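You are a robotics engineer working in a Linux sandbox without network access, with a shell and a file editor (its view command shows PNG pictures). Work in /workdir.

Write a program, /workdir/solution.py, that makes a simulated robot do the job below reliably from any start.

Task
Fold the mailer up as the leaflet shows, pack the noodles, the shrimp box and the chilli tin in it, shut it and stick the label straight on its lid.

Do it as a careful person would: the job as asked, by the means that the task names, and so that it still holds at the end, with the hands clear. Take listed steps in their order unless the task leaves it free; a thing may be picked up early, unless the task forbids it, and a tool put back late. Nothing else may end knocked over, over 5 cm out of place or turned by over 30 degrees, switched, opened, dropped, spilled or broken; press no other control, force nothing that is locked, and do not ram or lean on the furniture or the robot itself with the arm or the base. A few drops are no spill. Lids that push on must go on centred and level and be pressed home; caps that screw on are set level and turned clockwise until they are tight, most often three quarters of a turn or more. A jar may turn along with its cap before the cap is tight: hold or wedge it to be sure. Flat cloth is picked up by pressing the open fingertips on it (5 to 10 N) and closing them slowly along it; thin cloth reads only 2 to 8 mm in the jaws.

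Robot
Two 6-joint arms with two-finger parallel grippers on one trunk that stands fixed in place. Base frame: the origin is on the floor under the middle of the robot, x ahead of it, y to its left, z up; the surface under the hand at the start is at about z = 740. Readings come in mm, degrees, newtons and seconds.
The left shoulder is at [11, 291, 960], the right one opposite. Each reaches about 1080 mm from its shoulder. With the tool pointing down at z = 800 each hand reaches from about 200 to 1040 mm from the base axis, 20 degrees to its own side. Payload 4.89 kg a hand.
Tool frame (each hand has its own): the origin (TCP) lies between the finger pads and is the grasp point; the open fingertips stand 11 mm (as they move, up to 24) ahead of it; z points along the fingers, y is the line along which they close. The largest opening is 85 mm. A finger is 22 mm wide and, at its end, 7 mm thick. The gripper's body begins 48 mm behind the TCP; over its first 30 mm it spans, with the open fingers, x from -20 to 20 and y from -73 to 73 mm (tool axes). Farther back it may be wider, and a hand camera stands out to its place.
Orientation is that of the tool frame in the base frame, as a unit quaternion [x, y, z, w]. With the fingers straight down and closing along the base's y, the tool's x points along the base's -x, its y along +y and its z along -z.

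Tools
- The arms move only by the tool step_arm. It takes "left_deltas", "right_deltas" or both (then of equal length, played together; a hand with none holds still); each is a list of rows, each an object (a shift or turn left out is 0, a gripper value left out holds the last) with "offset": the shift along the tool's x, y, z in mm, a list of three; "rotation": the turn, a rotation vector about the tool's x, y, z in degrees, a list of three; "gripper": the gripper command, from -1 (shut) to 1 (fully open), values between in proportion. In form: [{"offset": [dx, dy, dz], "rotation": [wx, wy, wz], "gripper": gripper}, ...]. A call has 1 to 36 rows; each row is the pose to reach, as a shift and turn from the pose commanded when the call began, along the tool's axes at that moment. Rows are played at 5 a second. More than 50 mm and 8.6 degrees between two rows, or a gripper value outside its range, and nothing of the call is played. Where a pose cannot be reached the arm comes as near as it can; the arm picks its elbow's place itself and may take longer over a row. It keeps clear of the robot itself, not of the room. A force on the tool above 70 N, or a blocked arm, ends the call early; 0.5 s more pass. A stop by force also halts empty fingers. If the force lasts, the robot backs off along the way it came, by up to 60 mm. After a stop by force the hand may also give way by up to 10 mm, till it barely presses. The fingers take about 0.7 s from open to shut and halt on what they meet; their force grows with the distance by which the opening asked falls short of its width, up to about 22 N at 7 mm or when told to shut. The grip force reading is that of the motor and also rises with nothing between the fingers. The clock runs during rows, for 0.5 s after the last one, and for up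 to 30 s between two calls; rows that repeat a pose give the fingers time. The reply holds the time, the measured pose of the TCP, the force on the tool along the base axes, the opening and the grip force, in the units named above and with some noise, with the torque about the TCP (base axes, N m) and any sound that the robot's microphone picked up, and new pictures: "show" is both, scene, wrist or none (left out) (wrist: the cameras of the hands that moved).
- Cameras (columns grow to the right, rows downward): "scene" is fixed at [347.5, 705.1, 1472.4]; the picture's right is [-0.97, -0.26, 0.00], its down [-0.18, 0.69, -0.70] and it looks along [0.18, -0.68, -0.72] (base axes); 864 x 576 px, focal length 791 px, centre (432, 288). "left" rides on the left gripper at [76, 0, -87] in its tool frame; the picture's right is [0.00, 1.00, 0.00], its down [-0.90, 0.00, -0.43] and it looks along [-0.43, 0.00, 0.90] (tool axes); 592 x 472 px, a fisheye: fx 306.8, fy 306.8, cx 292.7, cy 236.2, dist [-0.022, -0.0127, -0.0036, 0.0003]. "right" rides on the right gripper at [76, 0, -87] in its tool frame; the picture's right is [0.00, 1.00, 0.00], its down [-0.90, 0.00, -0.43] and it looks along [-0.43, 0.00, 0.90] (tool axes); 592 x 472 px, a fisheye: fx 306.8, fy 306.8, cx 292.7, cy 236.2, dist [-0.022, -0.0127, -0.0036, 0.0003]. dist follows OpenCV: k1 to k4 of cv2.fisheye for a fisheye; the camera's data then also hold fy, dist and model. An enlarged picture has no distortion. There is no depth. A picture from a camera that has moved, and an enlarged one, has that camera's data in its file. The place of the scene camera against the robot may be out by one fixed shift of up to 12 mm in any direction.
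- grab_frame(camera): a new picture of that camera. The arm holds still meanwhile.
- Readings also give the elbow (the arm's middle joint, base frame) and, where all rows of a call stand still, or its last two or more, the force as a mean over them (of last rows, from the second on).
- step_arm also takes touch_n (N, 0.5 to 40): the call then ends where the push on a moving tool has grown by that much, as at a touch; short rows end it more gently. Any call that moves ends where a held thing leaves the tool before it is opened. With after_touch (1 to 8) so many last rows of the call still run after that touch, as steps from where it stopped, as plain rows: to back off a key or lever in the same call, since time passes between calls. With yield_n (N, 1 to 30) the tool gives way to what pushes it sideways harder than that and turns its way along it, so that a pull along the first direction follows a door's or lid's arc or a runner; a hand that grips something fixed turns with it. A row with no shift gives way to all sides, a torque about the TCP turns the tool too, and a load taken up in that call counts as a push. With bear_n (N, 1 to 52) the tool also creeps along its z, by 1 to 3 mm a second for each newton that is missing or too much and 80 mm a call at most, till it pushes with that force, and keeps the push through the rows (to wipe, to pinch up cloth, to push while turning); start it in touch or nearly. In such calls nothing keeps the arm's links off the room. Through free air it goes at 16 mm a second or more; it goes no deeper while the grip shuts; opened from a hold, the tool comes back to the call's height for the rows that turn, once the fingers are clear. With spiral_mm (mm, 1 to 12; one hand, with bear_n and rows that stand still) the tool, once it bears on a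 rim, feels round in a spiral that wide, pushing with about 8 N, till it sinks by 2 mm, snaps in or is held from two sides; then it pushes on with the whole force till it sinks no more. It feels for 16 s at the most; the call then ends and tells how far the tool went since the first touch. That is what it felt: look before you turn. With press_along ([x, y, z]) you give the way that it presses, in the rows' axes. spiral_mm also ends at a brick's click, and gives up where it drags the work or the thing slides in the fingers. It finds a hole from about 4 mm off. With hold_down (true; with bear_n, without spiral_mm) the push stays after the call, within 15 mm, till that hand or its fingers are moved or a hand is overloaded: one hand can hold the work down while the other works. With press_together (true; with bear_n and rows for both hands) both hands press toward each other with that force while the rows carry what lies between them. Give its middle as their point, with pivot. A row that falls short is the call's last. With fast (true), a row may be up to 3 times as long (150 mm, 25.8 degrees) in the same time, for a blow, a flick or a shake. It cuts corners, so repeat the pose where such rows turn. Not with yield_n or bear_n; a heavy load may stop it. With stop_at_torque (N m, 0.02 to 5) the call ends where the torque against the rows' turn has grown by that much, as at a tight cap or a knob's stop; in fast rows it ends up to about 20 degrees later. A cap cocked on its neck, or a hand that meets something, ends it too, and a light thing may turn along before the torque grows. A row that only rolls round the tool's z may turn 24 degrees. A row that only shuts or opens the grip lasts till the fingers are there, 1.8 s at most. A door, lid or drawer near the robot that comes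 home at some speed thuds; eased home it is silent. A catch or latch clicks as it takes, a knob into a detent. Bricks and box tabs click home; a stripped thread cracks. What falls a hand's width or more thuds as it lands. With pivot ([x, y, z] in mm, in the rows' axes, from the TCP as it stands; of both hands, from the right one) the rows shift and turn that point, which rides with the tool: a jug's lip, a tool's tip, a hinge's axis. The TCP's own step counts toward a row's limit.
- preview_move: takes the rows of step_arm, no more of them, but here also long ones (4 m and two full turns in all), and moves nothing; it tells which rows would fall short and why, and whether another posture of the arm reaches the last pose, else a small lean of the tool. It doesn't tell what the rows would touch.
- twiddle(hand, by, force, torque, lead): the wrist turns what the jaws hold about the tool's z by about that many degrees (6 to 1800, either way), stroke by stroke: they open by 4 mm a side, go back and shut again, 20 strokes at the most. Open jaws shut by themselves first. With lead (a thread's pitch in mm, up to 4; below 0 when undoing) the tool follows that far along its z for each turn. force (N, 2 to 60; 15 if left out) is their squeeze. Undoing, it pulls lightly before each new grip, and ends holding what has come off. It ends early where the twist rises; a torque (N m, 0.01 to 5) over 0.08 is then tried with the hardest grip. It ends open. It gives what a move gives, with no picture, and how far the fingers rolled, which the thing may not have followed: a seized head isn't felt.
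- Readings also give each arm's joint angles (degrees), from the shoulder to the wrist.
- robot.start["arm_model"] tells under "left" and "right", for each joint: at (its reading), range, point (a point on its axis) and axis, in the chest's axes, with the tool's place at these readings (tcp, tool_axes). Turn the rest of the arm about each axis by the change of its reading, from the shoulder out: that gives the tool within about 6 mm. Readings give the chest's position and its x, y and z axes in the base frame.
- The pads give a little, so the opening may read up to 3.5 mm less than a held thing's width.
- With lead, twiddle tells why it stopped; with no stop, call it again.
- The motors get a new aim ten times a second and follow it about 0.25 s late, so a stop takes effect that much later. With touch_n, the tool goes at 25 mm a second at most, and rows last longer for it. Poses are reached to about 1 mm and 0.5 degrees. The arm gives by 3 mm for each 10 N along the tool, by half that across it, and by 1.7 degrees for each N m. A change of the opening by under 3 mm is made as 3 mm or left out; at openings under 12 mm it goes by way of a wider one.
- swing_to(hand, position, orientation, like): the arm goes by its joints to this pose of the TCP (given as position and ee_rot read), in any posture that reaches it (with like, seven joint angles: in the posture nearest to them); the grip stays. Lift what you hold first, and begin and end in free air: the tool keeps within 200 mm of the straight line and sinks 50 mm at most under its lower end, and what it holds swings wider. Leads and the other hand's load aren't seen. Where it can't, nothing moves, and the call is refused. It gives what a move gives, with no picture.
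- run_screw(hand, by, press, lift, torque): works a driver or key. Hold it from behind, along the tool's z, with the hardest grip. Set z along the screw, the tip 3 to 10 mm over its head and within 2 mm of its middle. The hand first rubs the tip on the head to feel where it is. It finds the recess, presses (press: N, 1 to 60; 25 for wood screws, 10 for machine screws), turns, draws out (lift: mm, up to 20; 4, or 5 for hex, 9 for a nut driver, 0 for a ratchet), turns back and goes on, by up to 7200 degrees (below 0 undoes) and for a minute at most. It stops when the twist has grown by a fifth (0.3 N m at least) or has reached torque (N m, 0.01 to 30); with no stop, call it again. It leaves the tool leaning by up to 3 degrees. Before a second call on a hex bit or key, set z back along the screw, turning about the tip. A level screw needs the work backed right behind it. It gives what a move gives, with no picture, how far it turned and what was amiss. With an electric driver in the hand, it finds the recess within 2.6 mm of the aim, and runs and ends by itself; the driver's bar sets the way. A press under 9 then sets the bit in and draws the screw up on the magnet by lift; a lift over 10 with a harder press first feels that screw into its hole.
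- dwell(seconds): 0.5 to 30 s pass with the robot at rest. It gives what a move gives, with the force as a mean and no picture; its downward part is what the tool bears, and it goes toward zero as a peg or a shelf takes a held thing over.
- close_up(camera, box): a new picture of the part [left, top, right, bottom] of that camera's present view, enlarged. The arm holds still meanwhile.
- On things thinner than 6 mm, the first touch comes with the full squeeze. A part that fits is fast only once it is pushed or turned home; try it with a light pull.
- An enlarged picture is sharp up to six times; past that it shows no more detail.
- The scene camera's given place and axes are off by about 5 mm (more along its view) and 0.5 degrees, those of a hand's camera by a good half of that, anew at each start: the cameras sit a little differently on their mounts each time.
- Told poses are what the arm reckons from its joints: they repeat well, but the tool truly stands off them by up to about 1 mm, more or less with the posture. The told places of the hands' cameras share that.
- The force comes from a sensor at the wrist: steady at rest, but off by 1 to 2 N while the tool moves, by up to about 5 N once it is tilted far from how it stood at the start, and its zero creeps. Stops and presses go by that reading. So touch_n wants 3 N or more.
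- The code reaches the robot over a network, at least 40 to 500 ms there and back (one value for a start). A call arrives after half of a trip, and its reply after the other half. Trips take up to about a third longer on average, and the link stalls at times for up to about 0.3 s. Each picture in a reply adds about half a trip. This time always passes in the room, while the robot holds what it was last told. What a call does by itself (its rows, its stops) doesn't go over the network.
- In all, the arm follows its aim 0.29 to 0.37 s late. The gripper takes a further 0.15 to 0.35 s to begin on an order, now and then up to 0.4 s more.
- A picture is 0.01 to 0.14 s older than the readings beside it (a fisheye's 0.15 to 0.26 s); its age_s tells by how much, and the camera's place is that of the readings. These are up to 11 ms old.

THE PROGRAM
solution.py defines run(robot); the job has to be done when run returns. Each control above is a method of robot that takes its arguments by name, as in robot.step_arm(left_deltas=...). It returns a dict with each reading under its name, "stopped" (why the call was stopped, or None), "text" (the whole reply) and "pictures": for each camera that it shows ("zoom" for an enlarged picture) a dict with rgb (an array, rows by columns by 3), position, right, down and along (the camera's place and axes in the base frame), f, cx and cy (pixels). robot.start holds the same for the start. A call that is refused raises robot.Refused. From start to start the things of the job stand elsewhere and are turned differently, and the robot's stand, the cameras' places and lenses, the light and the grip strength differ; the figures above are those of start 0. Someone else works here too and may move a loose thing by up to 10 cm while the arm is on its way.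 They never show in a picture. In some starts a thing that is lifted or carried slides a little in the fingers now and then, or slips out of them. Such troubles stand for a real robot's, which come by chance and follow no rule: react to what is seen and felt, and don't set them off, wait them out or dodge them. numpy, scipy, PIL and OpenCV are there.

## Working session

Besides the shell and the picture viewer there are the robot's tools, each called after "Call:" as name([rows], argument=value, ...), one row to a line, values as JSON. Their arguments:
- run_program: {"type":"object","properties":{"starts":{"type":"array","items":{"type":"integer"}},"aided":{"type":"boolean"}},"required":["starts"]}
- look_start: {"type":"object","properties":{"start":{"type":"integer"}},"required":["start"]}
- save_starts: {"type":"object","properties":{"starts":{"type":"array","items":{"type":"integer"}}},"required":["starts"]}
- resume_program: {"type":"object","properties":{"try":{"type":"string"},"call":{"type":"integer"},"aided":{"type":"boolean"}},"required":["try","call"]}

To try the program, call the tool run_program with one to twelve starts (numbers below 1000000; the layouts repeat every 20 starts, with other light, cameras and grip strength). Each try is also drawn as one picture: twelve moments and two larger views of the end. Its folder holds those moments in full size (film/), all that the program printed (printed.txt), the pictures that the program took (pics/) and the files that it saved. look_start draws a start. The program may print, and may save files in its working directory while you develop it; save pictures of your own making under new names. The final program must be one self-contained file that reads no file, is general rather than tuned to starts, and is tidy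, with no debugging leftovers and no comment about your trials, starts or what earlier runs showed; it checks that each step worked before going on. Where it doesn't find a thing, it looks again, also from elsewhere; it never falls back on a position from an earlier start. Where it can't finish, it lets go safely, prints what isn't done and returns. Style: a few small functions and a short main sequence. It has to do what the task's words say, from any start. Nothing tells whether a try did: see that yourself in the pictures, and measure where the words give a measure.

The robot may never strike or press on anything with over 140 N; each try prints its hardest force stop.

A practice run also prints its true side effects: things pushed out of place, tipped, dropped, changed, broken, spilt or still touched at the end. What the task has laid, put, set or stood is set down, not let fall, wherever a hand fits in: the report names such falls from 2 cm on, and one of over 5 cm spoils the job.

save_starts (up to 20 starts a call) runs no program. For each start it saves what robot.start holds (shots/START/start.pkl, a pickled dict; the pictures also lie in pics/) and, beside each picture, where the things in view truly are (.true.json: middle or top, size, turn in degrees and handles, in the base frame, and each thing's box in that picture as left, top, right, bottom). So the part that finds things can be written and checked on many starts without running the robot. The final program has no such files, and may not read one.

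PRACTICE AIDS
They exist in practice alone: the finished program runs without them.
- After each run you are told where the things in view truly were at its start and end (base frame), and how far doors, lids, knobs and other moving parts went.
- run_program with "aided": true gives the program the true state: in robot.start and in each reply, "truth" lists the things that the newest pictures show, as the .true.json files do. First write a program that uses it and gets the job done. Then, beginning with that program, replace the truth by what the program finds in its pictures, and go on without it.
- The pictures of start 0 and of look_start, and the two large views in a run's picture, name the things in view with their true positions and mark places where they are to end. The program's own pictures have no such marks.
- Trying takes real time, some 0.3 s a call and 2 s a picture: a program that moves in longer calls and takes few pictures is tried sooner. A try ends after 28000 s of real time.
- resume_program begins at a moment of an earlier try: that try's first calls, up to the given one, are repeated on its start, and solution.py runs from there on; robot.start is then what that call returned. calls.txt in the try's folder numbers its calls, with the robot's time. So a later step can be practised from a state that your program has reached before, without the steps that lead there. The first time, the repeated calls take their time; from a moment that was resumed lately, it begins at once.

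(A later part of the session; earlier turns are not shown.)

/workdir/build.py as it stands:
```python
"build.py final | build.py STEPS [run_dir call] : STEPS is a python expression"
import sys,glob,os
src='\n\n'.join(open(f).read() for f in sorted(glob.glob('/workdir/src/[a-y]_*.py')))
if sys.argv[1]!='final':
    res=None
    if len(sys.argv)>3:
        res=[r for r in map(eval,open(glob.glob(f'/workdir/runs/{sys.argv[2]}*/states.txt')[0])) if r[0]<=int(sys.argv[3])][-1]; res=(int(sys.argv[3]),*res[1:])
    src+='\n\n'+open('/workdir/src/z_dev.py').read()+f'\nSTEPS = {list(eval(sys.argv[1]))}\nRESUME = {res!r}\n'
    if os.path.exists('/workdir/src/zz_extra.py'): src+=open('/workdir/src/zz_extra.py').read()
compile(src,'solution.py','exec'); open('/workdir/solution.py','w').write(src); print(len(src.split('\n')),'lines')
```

Call:
run_program(starts=[0], aided=true)

```text
start 0: the program ran to its end; ended at 204 s after 675 calls; force stops 0; side effects: none; picture: runs/098_start0/film.png
truly, at the start (base frame, mm): mailer middle [443.0, -2.0, 741.0], turned -93.0 degrees; noodles middle [568.0, -365.0, 758.0], turned -83.0 degrees; mailer inside top [447.0, -2.0, 743.0], turned -93.0 degrees; shrimp box middle [480.0, -368.0, 758.0], turned -88.0 degrees; chilli tin middle [393.0, -381.0, 758.0], turned -85.0 degrees; label middle [519.0, 289.0, 815.0], turned -57.0 degrees; mailer left lid wing middle [644.0, 101.0, 741.0], turned to 0.0 degrees (shut 90.0, open 0.0); mailer lid middle [637.0, -14.0, 741.0], turned to -0.0 degrees (shut 90.0, open 0.0); mailer tuck flap middle [730.0, -19.0, 741.0], turned to -0.0 degrees (shut 90.0, open 0.0); mailer left back ear middle [547.0, 115.0, 741.0], turned to 0.0 degrees (shut 90.0, open 0.0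); mailer back wall middle [541.0, -8.0, 741.0], turned to -0.0 degrees (shut 90.0, open 0.0); mailer right lid wing middle [630.0, -128.0, 741.0], turned to 0.0 degrees (shut 90.0, open 0.0); goods board middle [480.0, -373.0, 745.0], turned -85.0 degrees; mailer right back ear middle [532.0, -130.0, 741.0], turned to 0.0 degrees (shut 90.0, open 0.0); mailer left outer wall middle [451.0, 133.0, 741.0], turned to 0.0 degrees (shut 90.0, open 0.0); mailer left wall top middle [453.0, 172.0, 741.0], turned to 0.0 degrees (shut 90.0, open 0.0)
truly, at the end (base frame, mm): mailer middle [443.0, -2.0, 741.0], turned -93.0 degrees; noodles middle [568.0, -365.0, 758.0], turned -83.0 degrees; mailer inside top [447.0, -2.0, 743.0], turned -93.0 degrees; shrimp box middle [480.0, -368.0, 758.0], turned -88.0 degrees; chilli tin middle [393.0, -381.0, 758.0], turned -85.0 degrees; label middle [519.0, 289.0, 815.0], turned -57.0 degrees; label feeder middle [549.0, 310.0, 777.0], turned -57.0 degrees; mailer left inner wall middle [456.0, 212.0, 741.0], turned to 0.0 degrees (shut 90.0, open 0.0); mailer left wall top middle [453.0, 172.0, 741.0], turned to 0.0 degrees (shut 90.0, open 0.0); mailer right inner wall middle [430.0, -216.0, 741.0], turned to 0.0 degrees (shut 90.0, open 0.0); mailer right wall top middle [433.0, -177.0, 741.0], turned to 0.0 degrees (shut 90.0, open 0.0); mailer left outer wall middle [451.0, 133.0, 741.0], turned to 0.0 degrees (shut 90.0, open 0.0); mailer right outer wall middle [435.0, -137.0, 741.0], turned to 0.0 degrees (shut 90.0, open 0.0); mailer right back ear middle [532.0, -130.0, 741.0], turned to 0.0 degrees (shut 90.0, open 0.0); mailer left back ear middle [547.0, 115.0, 741.0], turned to 0.0 degrees (shut 90.0, open 0.0);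 mailer left front ear middle [354.0, 126.0, 741.0], turned to -0.0 degrees (shut 90.0, open 0.0)
truly, parts that move: mailer left lid wing turns from 90 (shut) to 0 (open) degrees: 0 at the start, 0 to 0 on the way, 0 at the end; mailer lid turns from 90 (shut) to 0 (open) degrees: -0 at the start, -0 to -0 on the way, -0 at the end; mailer tuck flap turns from 90 (shut) to 0 (open) degrees: -0 at the start, -0 to -0 on the way, -0 at the end; mailer left back ear turns from 90 (shut) to 0 (open) degrees: 0 at the start, 0 to 0 on the way, 0 at the end; mailer back wall turns from 90 (shut) to 0 (open) degrees: -0 at the start, -0 to -0 on the way, -0 at the end; mailer right lid wing turns from 90 (shut) to 0 (open) degrees: 0 at the start, 0 to 0 on the way, 0 at the end; mailer right back ear turns from 90 (shut) to 0 (open) degrees: 0 at the start, 0 to 0 on the way, 0 at the end; mailer left outer wall turns from 90 (shut) to 0 (open) degrees: 0 at the start, 0 to 0 on the way, 0 at the end
```

```bash
cd /workdir && python build.py 'range(14)' && cp -r src tmp/src_099
```

```text
1422 lines
```

Call:
run_program(starts=[97,82,83,84,85,87])

```text
start 97: the program ran to its end; ended at 738 s after 317 calls; force stops 0; side effects: none; picture: runs/099_start97/film.png
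truly, at the start (base frame, mm): mailer middle [415.0, 64.0, 741.0], turned -91.0 degrees; noodles middle [382.0, -327.0, 758.0], turned 88.0 degrees; mailer inside top [419.0, 64.0, 743.0], turned -91.0 degrees; shrimp box middle [469.0, -339.0, 758.0], turned 83.0 degrees; chilli tin middle [558.0, -341.0, 758.0], turned 86.0 degrees; label middle [458.0, 400.0, 815.0], turned -91.0 degrees; goods board middle [470.0, -334.0, 745.0], turned 86.0 degrees; mailer left lid wing middle [611.0, 175.0, 741.0], turned to 0.0 degrees (shut 90.0, open 0.0); mailer left back ear middle [514.0, 185.0, 741.0], turned to 0.0 degrees (shut 90.0, open 0.0); mailer lid middle [610.0, 61.0, 741.0], turned to -0.0 degrees (shut 90.0, open 0.0); label feeder middle [495.0, 399.0, 777.0], turned -91.0 degrees; mailer tuck flap middle [702.0, 60.0, 741.0], turned to -0.0 degrees (shut 90.0, open 0.0); mailer right inner wall middle [412.0, -150.0, 741.0], turned to 0.0 degrees (shut 90.0, open 0.0); mailer back wall middle [513.0, 62.0, 741.0], turned to -0.0 degrees (shut 90.0, open 0.0); mailer right wall top middle [413.0, -111.0, 741.0], turned to 0.0 degrees (shut 90.0, open 0.0); mailer left wall top middle [418.0, 239.0, 741.0], turned to 0.0 degrees (shut 90.0, open 0.0)
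truly, at the end (base frame, mm): label middle [502.0, 26.0, 814.0], turned -90.0 degrees; mailer right wall top middle [502.0, -48.0, 814.0], turned to 92.8 degrees (shut 90.0, open 0.0); mailer left wall top middle [501.0, 142.0, 814.0], turned to 93.4 degrees (shut 90.0, open 0.0); mailer right lid wing middle [504.0, -38.0, 785.0], turned to 94.8 degrees (shut 90.0, open 0.0); mailer left lid wing middle [503.0, 132.0, 785.0], turned to 94.7 degrees (shut 90.0, open 0.0); mailer right outer wall middle [502.0, -52.0, 778.0], turned to 89.6 degrees (shut 90.0, open 0.0); mailer right inner wall middle [502.0, -44.0, 778.0], turned to 86.6 degrees (shut 90.0, open 0.0); mailer left outer wall middle [501.0, 145.0, 778.0], turned to 89.6 degrees (shut 90.0, open 0.0); mailer left inner wall middle [502.0, 138.0, 778.0], turned to 86.0 degrees (shut 90.0, open 0.0); mailer lid middle [502.0, 47.0, 812.0], turned to 91.5 degrees (shut 90.0, open 0.0); mailer back wall middle [563.0, 47.0, 778.0], turned to 90.7 degrees (shut 90.0, open 0.0); mailer front wall middle [440.0, 47.0, 778.0], turned to 89.4 degrees (shut 90.0, open 0.0); label feeder middle [495.0, 399.0, 777.0], turned -91.0 degrees; goods board middle [470.0, -334.0, 745.0], turned 86.0 degrees
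truly, parts that move: mailer left lid wing turns from 90 (shut) to 0 (open) degrees: 0 at the start, -0.3 to 172 on the way, 94.7 at the end; mailer left back ear turns from 90 (shut) to 0 (open) degrees: 0 at the start, -49.8 to 172 on the way, 89.6 at the end; mailer lid turns from 90 (shut) to 0 (open) degrees: -0 at the start, -11.9 to 91.5 on the way, 91.5 at the end; mailer tuck flap turns from 90 (shut) to 0 (open) degrees: -0 at the start, -0 to 115.1 on the way, 88.1 at the end; mailer right inner wall turns from 90 (shut) to 0 (open) degrees: 0 at the start, -0.2 to 110.9 on the way, 86.6 at the end; mailer back wall turns from 90 (shut) to 0 (open) degrees: -0 at the start, -0 to 154.2 on the way, 90.7 at the end; mailer right wall top turns from 90 (shut) to 0 (open) degrees: 0 at the start, -0.3 to 99.1 on the way, 92.8 at the end; mailer left wall top turns from 90 (shut) to 0 (open) degrees: 0 at the start, 0 to 98.6 on the way, 93.4 at the end
317 smooth_label() end call 317 t 736.1

start 82: the program ran to its end; ended at 584 s after 278 calls; force stops 0; side effects: kit shrimp broken; picture: runs/099_start82/film.png
truly, at the start (base frame, mm): mailer middle [464.0, 38.0, 741.0], turned -69.0 degrees; noodles middle [641.0, -308.0, 758.0], turned -67.0 degrees; mailer inside top [468.0, 39.0, 743.0], turned -69.0 degrees; shrimp box middle [557.0, -335.0, 758.0], turned -72.0 degrees; chilli tin middle [477.0, -370.0, 758.0], turned -69.0 degrees; label middle [588.0, 420.0, 815.0], turned -83.0 degrees; goods board middle [559.0, -339.0, 745.0], turned -69.0 degrees; mailer left lid wing middle [603.0, 216.0, 741.0], turned to 0.0 degrees (shut 90.0, open 0.0); mailer left back ear middle [509.0, 187.0, 741.0], turned to 0.0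 degrees (shut 90.0, open 0.0); mailer right inner wall middle [543.0, -161.0, 741.0], turned to 0.0 degrees (shut 90.0, open 0.0); mailer lid middle [645.0, 109.0, 741.0], turned to -0.0 degrees (shut 90.0, open 0.0); mailer back wall middle [555.0, 74.0, 741.0], turned to -0.0 degrees (shut 90.0, open 0.0); mailer right wall top middle [528.0, -125.0, 741.0], turned to 0.0 degrees (shut 90.0, open 0.0); mailer tuck flap middle [731.0, 143.0, 741.0], turned to -0.0 degrees (shut 90.0, open 0.0); mailer left outer wall middle [415.0, 164.0, 741.0], turned to 0.0 degrees (shut 90.0, open 0.0); mailer left wall top middle [400.0, 201.0, 741.0], turned to 0.0 degrees (shut 90.0, open 0.0)
truly, at the end (base frame, mm): mailer middle [501.0, 65.0, 741.0], turned -90.0 degrees; noodles middle [504.0, 69.0, 751.0], turned -91.0 degrees; mailer inside top [505.0, 65.0, 743.0], turned -90.0 degrees; shrimp box middle [568.0, -331.0, 758.0], turned -72.0 degrees; chilli tin middle [477.0, -370.0, 758.0], turned -69.0 degrees; label middle [588.0, 420.0, 815.0], turned -83.0 degrees; mailer tuck flap middle [566.0, 65.0, 967.0], turned to 0.7 degrees (shut 90.0, open 0.0); mailer left lid wing middle [565.0, 179.0, 875.0], turned to 0.1 degrees (shut 90.0, open 0.0); mailer lid middle [564.0, 65.0, 874.0], turned to -0.6 degrees (shut 90.0, open 0.0); mailer left wall top middle [502.0, 160.0, 814.0], turned to 93.2 degrees (shut 90.0, open 0.0); mailer left outer wall middle [502.0, 164.0, 778.0], turned to 89.6 degrees (shut 90.0, open 0.0); mailer left inner wall middle [502.0, 156.0, 778.0], turned to 86.2 degrees (shut 90.0, open 0.0); goods board middle [559.0, -339.0, 745.0], turned -69.0 degrees; mailer front wall middle [439.0, 65.0, 778.0], turned to 89.5 degrees (shut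 90.0, open 0.0); mailer right lid wing middle [563.0, -50.0, 875.0], turned to 1.0 degrees (shut 90.0, open 0.0); mailer back wall middle [563.0, 65.0, 778.0], turned to 89.5 degrees (shut 90.0, open 0.0)
truly, parts that move: mailer left lid wing turns from 90 (shut) to 0 (open) degrees: 0 at the start, 0 to 0.1 on the way, 0.1 at the end; mailer left back ear turns from 90 (shut) to 0 (open) degrees: 0 at the start, -45.2 to 172 on the way, 89.5 at the end; mailer right inner wall turns from 90 (shut) to 0 (open) degrees: 0 at the start, -0.5 to 110.3 on the way, 86.4 at the end; mailer lid turns from 90 (shut) to 0 (open) degrees: -0 at the start, -3.8 to 1.1 on the way, -0.6 at the end; mailer back wall turns from 90 (shut) to 0 (open) degrees: -0 at the start, -0 to 153 on the way, 89.5 at the end; mailer right wall top turns from 90 (shut) to 0 (open) degrees: 0 at the start, -0.5 to 98.2 on the way, 93.1 at the end; mailer tuck flap turns from 90 (shut) to 0 (open) degrees: -0 at the start, -0 to 0.7 on the way, 0.7 at the end; mailer left outer wall turns from 90 (shut) to 0 (open) degrees: 0 at the start, 0 to 90.3 on the way, 89.6 at the end
193 pack('shrimp box',) Trouble: the fingers have missed the shrimp box.
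217 pack('shrimp box',) Trouble: the fingers have missed the shrimp box.
240 pack('shrimp box',) Trouble: the fingers have missed the shrimp box.
272 pack('shrimp box',) Trouble: the fingers have missed the shrimp box.
278 pack('shrimp box',) GAVE UP the fingers have missed the shrimp box ['pack:1070', 'pick:1019']
278 pack('shrimp box',) end call 278 t 583.8

start 83: the program ran to its end; ended at 825 s after 348 calls; force stops 0; side effects: none; picture: runs/099_start83/film.png
truly, at the start (base frame, mm): mailer middle [552.0, -31.0, 741.0], turned -62.0 degrees; noodles middle [677.0, -378.0, 758.0], turned -87.0 degrees; mailer inside top [556.0, -30.0, 743.0], turned -62.0 degrees; shrimp box middle [589.0, -375.0, 758.0], turned -92.0 degrees; chilli tin middle [501.0, -381.0, 758.0], turned -89.0 degrees; label middle [631.0, 338.0, 815.0], turned -124.0 degrees; mailer back wall middle [638.0, 15.0, 741.0], turned to -0.0 degrees (shut 90.0, open 0.0); mailer left back ear middle [579.0, 122.0, 741.0], turned to 0.0 degrees (shut 90.0, open 0.0); mailer lid middle [723.0, 61.0, 741.0], turned to -0.0 degrees (shut 90.0, open 0.0); mailer left lid wing middle [669.0, 162.0, 741.0], turned to 0.0 degrees (shut 90.0, open 0.0); mailer left outer wall middle [488.0, 87.0, 741.0], turned to 0.0 degrees (shut 90.0, open 0.0); mailer tuck flap middle [805.0, 105.0, 741.0], turned to -0.0 degrees (shut 90.0, open 0.0); mailer right back ear middle [696.0, -93.0, 741.0], turned to 0.0 degrees (shut 90.0, open 0.0); mailer right lid wing middle [778.0, -39.0, 741.0], turned to 0.0 degrees (shut 90.0, open 0.0); mailer left wall top middle [469.0, 122.0, 741.0], turned to 0.0 degrees (shut 90.0, open 0.0); label feeder middle [662.0, 318.0, 777.0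], turned -124.0 degrees
truly, at the end (base frame, mm): label middle [524.0, -53.0, 814.0], turned -90.0 degrees; mailer right wall top middle [526.0, -126.0, 814.0], turned to 93.2 degrees (shut 90.0, open 0.0); mailer left wall top middle [522.0, 65.0, 814.0], turned to 93.3 degrees (shut 90.0, open 0.0); mailer right lid wing middle [527.0, -115.0, 785.0], turned to 95.1 degrees (shut 90.0, open 0.0); mailer left lid wing middle [524.0, 54.0, 785.0], turned to 94.9 degrees (shut 90.0, open 0.0); mailer right outer wall middle [526.0, -129.0, 778.0], turned to 89.6 degrees (shut 90.0, open 0.0); mailer left outer wall middle [522.0, 68.0, 778.0], turned to 89.6 degrees (shut 90.0, open 0.0); mailer right inner wall middle [525.0, -122.0, 778.0], turned to 86.2 degrees (shut 90.0, open 0.0); mailer left inner wall middle [522.0, 61.0, 778.0], turned to 86.1 degrees (shut 90.0, open 0.0); mailer lid middle [525.0, -30.0, 812.0], turned to 91.5 degrees (shut 90.0, open 0.0); mailer back wall middle [585.0, -29.0, 778.0], turned to 90.7 degrees (shut 90.0, open 0.0); mailer front wall middle [462.0, -31.0, 778.0], turned to 89.4 degrees (shut 90.0, open 0.0); mailer tuck flap middle [465.0, -31.0, 777.0], turned to 88.1 degrees (shut 90.0, open 0.0); label feeder middle [662.0, 318.0, 777.0], turned -124.0 degrees; goods board middle [589.0, -380.0, 745.0], turned -89.0 degrees
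truly, parts that move: mailer back wall turns from 90 (shut) to 0 (open) degrees: -0 at the start, -0 to 154.3 on the way, 90.7 at the end; mailer left back ear turns from 90 (shut) to 0 (open) degrees: 0 at the start, -50.5 to 171 on the way, 89.6 at the end; mailer lid turns from 90 (shut) to 0 (open) degrees: -0 at the start, -11.1 to 91.5 on the way, 91.5 at the end; mailer left lid wing turns from 90 (shut) to 0 (open) degrees: 0 at the start, 0 to 172 on the way, 94.9 at the end; mailer left outer wall turns from 90 (shut) to 0 (open) degrees: 0 at the start, 0 to 90.3 on the way, 89.6 at the end; mailer tuck flap turns from 90 (shut) to 0 (open) degrees: -0 at the start, -0.2 to 110.4 on the way, 88.1 at the end; mailer right back ear turns from 90 (shut) to 0 (open) degrees: 0 at the start, -50.5 to 164.3 on the way, 89.6 at the end; mailer right lid wing turns from 90 (shut) to 0 (open) degrees: 0 at the start, 0 to 172 on the way, 95.1 at the end
197 pack('shrimp box',) Trouble: the shrimp box slipped from the fingers.
348 smooth_label() end call 348 t 822.6

start 84: the program ran to its end; ended at 254 s after 109 calls; force stops 0; side effects: none; picture: runs/099_start84/film.png
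truly, at the start (base frame, mm): mailer middle [413.0, 53.0, 741.0], turned -96.0 degrees; noodles middle [555.0, -297.0, 758.0], turned -94.0 degrees; mailer inside top [417.0, 53.0, 743.0], turned -96.0 degrees; shrimp box middle [468.0, -282.0, 758.0], turned -99.0 degrees; chilli tin middle [380.0, -278.0, 758.0], turned -96.0 degrees; label middle [549.0, 434.0, 815.0], turned -58.0 degrees; mailer left back ear middle [522.0, 164.0, 741.0], turned to 0.0 degrees (shut 90.0, open 0.0); mailer left wall top middle [432.0, 227.0, 741.0], turned to 0.0 degrees (shut 90.0, open 0.0); mailer left outer wall middle [428.0, 187.0, 741.0], turned to 0.0 degrees (shut 90.0, open 0.0); mailer left inner wall middle [436.0, 266.0, 741.0], turned to 0.0 degrees (shut 90.0, open 0.0); mailer left lid wing middle [619.0, 145.0, 741.0], turned to 0.0 degrees (shut 90.0, open 0.0); goods board middle [468.0, -287.0, 745.0], turned -96.0 degrees; mailer back wall middle [510.0, 42.0, 741.0], turned to -0.0 degrees (shut 90.0, open 0.0); mailer left front ear middle [330.0, 186.0, 741.0], turned to -0.0 degrees (shut 90.0, open 0.0); mailer lid middle [606.0, 32.0, 741.0], turned to -0.0 degrees (shut 90.0, open 0.0); label feeder middle [580.0, 453.0, 777.0], turned -58.0 degrees
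truly, at the end (base frame, mm): mailer middle [467.0, 95.0, 760.0], turned -90.0 degrees; noodles middle [555.0, -297.0, 758.0], turned -94.0 degrees; mailer inside top [471.0, 95.0, 760.0], turned -90.0 degrees; shrimp box middle [468.0, -282.0, 758.0], turned -99.0 degrees; chilli tin middle [380.0, -278.0, 758.0], turned -96.0 degrees; label middle [549.0, 434.0, 815.0], turned -58.0 degrees; mailer right front ear middle [386.0, -23.0, 810.0], turned to -33.7 degrees (shut 90.0, open 0.0); mailer left front ear middle [387.0, 213.0, 810.0], turned to -33.6 degrees (shut 90.0, open 0.0); mailer front wall middle [401.0, 95.0, 814.0], turned to 61.2 degrees (shut 90.0, open 0.0); mailer left wall top middle [468.0, 270.0, 761.0], turned to 0.8 degrees (shut 90.0, open 0.0); mailer right wall top middle [467.0, -80.0, 761.0], turned to 0.0 degrees (shut 90.0, open 0.0); mailer left inner wall middle [468.0, 309.0, 763.0], turned to 0.7 degrees (shut 90.0, open 0.0); mailer right inner wall middle [468.0, -119.0, 762.0], turned to 0.1 degrees (shut 90.0, open 0.0); mailer right outer wall middle [467.0, -40.0, 761.0], turned to 1.0 degrees (shut 90.0, open 0.0); mailer left outer wall middle [467.0, 230.0, 761.0], turned to 1.0 degrees (shut 90.0, open 0.0); mailer left back ear middle [561.0, 218.0, 742.0], turned to 0.0 degrees (shut 90.0, open 0.0)
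truly, parts that move: mailer left back ear turns from 90 (shut) to 0 (open) degrees: 0 at the start, 0 to 0.1 on the way, 0 at the end; mailer left wall top turns from 90 (shut) to 0 (open) degrees: 0 at the start, 0 to 0.8 on the way, 0.8 at the end; mailer left outer wall turns from 90 (shut) to 0 (open) degrees: 0 at the start, -0.2 to 1.1 on the way, 1 at the end; mailer left inner wall turns from 90 (shut) to 0 (open) degrees: 0 at the start, 0 to 0.7 on the way, 0.7 at the end; mailer left lid wing turns from 90 (shut) to 0 (open) degrees: 0 at the start, 0 to 0.2 on the way, 0.1 at the end; mailer back wall turns from 90 (shut) to 0 (open) degrees: -0 at the start, -0 to 35.3 on the way, 17.3 at the end; mailer left front ear turns from 90 (shut) to 0 (open) degrees: -0 at the start, -71.3 to -0 on the way, -33.6 at the end; mailer lid turns from 90 (shut) to 0 (open) degrees: -0 at the start, -1.2 to 6.2 on the way, 0.3 at the end
46 fold_back(470,) Trouble: the card slipped from the fingers.
89 fold_back(470,) Trouble: the back wall does not stay up.
100 fold_back(470,) Trouble: the card is not between the fingers.
109 fold_back(470,) Trouble: the mailer is not seen in the shape that it should have.
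109 fold_back(470,) GAVE UP the mailer is not seen in the shape that it should have ['inspect:1359', 'inspect:632', 'fit_mailer:1376', 'fit_mailer:351']
109 fold_back(470,) end call 109 t 254.1

start 85: the program ran to its end; ended at 690 s after 317 calls; force stops 0; side effects: none; picture: runs/099_start85/film.png
truly, at the start (base frame, mm): mailer middle [508.0, 64.0, 741.0], turned -127.0 degrees; noodles middle [591.0, -301.0, 758.0], turned -89.0 degrees; mailer inside top [511.0, 61.0, 743.0], turned -127.0 degrees; shrimp box middle [503.0, -295.0, 758.0], turned -94.0 degrees; chilli tin middle [415.0, -299.0, 758.0], turned -91.0 degrees; label middle [571.0, 423.0, 815.0], turned -106.0 degrees; goods board middle [503.0, -300.0, 745.0], turned -91.0 degrees; label feeder middle [607.0, 413.0, 777.0], turned -106.0 degrees; mailer left wall top middle [612.0, 204.0, 741.0], turned to 0.0 degrees (shut 90.0, open 0.0); mailer left inner wall middle [635.0, 236.0, 741.0], turned to 0.0 degrees (shut 90.0, open 0.0); mailer left front ear middle [503.0, 220.0, 741.0], turned to -0.0 degrees (shut 90.0, open 0.0); mailer left outer wall middle [588.0, 172.0, 741.0], turned to 0.0 degrees (shut 90.0, open 0.0); mailer right lid wing middle [596.0, -144.0, 741.0], turned to 0.0 degrees (shut 90.0, open 0.0); mailer left back ear middle [658.0, 105.0, 741.0], turned to 0.0 degrees (shut 90.0, open 0.0); mailer front wall middle [429.0, 122.0, 741.0], turned to 0.0 degrees (shut 90.0, open 0.0); mailer right back ear middle [512.0, -93.0, 741.0], turned to 0.0 degrees (shut 90.0, open 0.0)
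truly, at the end (base frame, mm): label middle [500.0, 43.0, 814.0], turned -90.0 degrees; mailer right wall top middle [500.0, -32.0, 814.0], turned to 92.9 degrees (shut 90.0, open 0.0); mailer left wall top middle [499.0, 158.0, 814.0], turned to 93.3 degrees (shut 90.0, open 0.0); mailer right lid wing middle [501.0, -22.0, 785.0], turned to 94.0 degrees (shut 90.0, open 0.0); mailer left lid wing middle [501.0, 149.0, 785.0], turned to 93.5 degrees (shut 90.0, open 0.0); mailer right outer wall middle [500.0, -35.0, 778.0], turned to 89.6 degrees (shut 90.0, open 0.0); mailer right inner wall middle [500.0, -28.0, 778.0], turned to 86.5 degrees (shut 90.0, open 0.0); mailer left outer wall middle [499.0, 162.0, 778.0], turned to 89.6 degrees (shut 90.0, open 0.0); mailer left inner wall middle [499.0, 155.0, 778.0], turned to 86.1 degrees (shut 90.0, open 0.0); mailer lid middle [500.0, 63.0, 812.0], turned to 91.5 degrees (shut 90.0, open 0.0); mailer back wall middle [561.0, 63.0, 778.0], turned to 90.7 degrees (shut 90.0, open 0.0); mailer front wall middle [438.0, 63.0, 778.0], turned to 89.4 degrees (shut 90.0, open 0.0); label feeder middle [607.0, 413.0, 777.0], turned -106.0 degrees; goods board middle [503.0, -300.0, 745.0], turned -91.0 degrees
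truly, parts that move: mailer left wall top turns from 90 (shut) to 0 (open) degrees: 0 at the start, 0 to 98.1 on the way, 93.3 at the end; mailer left inner wall turns from 90 (shut) to 0 (open) degrees: 0 at the start, -0.1 to 109.9 on the way, 86.1 at the end; mailer left front ear turns from 90 (shut) to 0 (open) degrees: -0 at the start, -69.2 to 167.4 on the way, 89.6 at the end; mailer left outer wall turns from 90 (shut) to 0 (open) degrees: 0 at the start, 0 to 90.3 on the way, 89.6 at the end; mailer right lid wing turns from 90 (shut) to 0 (open) degrees: 0 at the start, 0 to 172 on the way, 94 at the end; mailer left back ear turns from 90 (shut) to 0 (open) degrees: 0 at the start, -49.9 to 171.4 on the way, 89.6 at the end; mailer front wall turns from 90 (shut) to 0 (open) degrees: 0 at the start, 0 to 158.6 on the way, 89.4 at the end; mailer right back ear turns from 90 (shut) to 0 (open) degrees: 0 at the start, -49.9 to 164.2 on the way, 89.6 at the end
317 smooth_label() end call 317 t 688.5

start 87: the program ran to its end; ended at 709 s after 314 calls; force stops 0; side effects: none; picture: runs/099_start87/film.png
truly, at the start (base frame, mm): mailer middle [502.0, 59.0, 741.0], turned -68.0 degrees; noodles middle [682.0, -314.0, 758.0], turned -79.0 degrees; mailer inside top [506.0, 60.0, 743.0], turned -68.0 degrees; shrimp box middle [594.0, -323.0, 758.0], turned -84.0 degrees; chilli tin middle [508.0, -342.0, 758.0], turned -81.0 degrees; label middle [619.0, 395.0, 815.0], turned -96.0 degrees; goods board middle [595.0, -328.0, 745.0], turned -81.0 degrees; mailer lid middle [683.0, 130.0, 741.0], turned to -0.0 degrees (shut 90.0, open 0.0); mailer left lid wing middle [641.0, 237.0, 741.0], turned to 0.0 degrees (shut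 90.0, open 0.0); mailer back wall middle [594.0, 95.0, 741.0], turned to -0.0 degrees (shut 90.0, open 0.0); mailer tuck flap middle [769.0, 164.0, 741.0], turned to -0.0 degrees (shut 90.0, open 0.0); mailer left back ear middle [547.0, 209.0, 741.0], turned to 0.0 degrees (shut 90.0, open 0.0); mailer right lid wing middle [725.0, 24.0, 741.0], turned to 0.0 degrees (shut 90.0, open 0.0); label feeder middle [656.0, 391.0, 777.0], turned -96.0 degrees; mailer right back ear middle [637.0, -20.0, 741.0], turned to 0.0 degrees (shut 90.0, open 0.0); mailer right inner wall middle [581.0, -140.0, 741.0], turned to 0.0 degrees (shut 90.0, open 0.0)
truly, at the end (base frame, mm): label middle [527.0, 26.0, 814.0], turned -90.0 degrees; mailer right wall top middle [526.0, -47.0, 814.0], turned to 94.2 degrees (shut 90.0, open 0.0); mailer left wall top middle [526.0, 143.0, 814.0], turned to 93.2 degrees (shut 90.0, open 0.0); mailer right lid wing middle [528.0, -37.0, 785.0], turned to 94.0 degrees (shut 90.0, open 0.0); mailer left lid wing middle [527.0, 133.0, 785.0], turned to 94.2 degrees (shut 90.0, open 0.0); mailer right outer wall middle [526.0, -51.0, 778.0], turned to 89.7 degrees (shut 90.0, open 0.0); mailer left outer wall middle [526.0, 146.0, 778.0], turned to 89.6 degrees (shut 90.0, open 0.0); mailer right inner wall middle [526.0, -44.0, 778.0], turned to 85.2 degrees (shut 90.0, open 0.0); mailer left inner wall middle [526.0, 139.0, 778.0], turned to 86.3 degrees (shut 90.0, open 0.0); mailer lid middle [527.0, 48.0, 812.0], turned to 91.5 degrees (shut 90.0, open 0.0); mailer front wall middle [464.0, 47.0, 778.0], turned to 89.4 degrees (shut 90.0, open 0.0); mailer back wall middle [587.0, 48.0, 778.0], turned to 90.7 degrees (shut 90.0, open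 0.0); mailer tuck flap middle [467.0, 47.0, 777.0], turned to 88.1 degrees (shut 90.0, open 0.0); label feeder middle [656.0, 391.0, 777.0], turned -96.0 degrees; goods board middle [595.0, -328.0, 745.0], turned -81.0 degrees
truly, parts that move: mailer lid turns from 90 (shut) to 0 (open) degrees: -0 at the start, -12.4 to 91.5 on the way, 91.5 at the end; mailer left lid wing turns from 90 (shut) to 0 (open) degrees: 0 at the start, -0.1 to 172 on the way, 94.2 at the end; mailer back wall turns from 90 (shut) to 0 (open) degrees: -0 at the start, -0 to 154.6 on the way, 90.7 at the end; mailer tuck flap turns from 90 (shut) to 0 (open) degrees: -0 at the start, -0 to 112.9 on the way, 88.1 at the end; mailer left back ear turns from 90 (shut) to 0 (open) degrees: 0 at the start, -51.4 to 170.4 on the way, 89.6 at the end; mailer right lid wing turns from 90 (shut) to 0 (open) degrees: 0 at the start, 0 to 172 on the way, 94 at the end; mailer right back ear turns from 90 (shut) to 0 (open) degrees: 0 at the start, -51.4 to 162.6 on the way, 89.6 at the end; mailer right inner wall turns from 90 (shut) to 0 (open) degrees: 0 at the start, -0.5 to 109.6 on the way, 85.2 at the end
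314 smooth_label() end call 314 t 706.9
```

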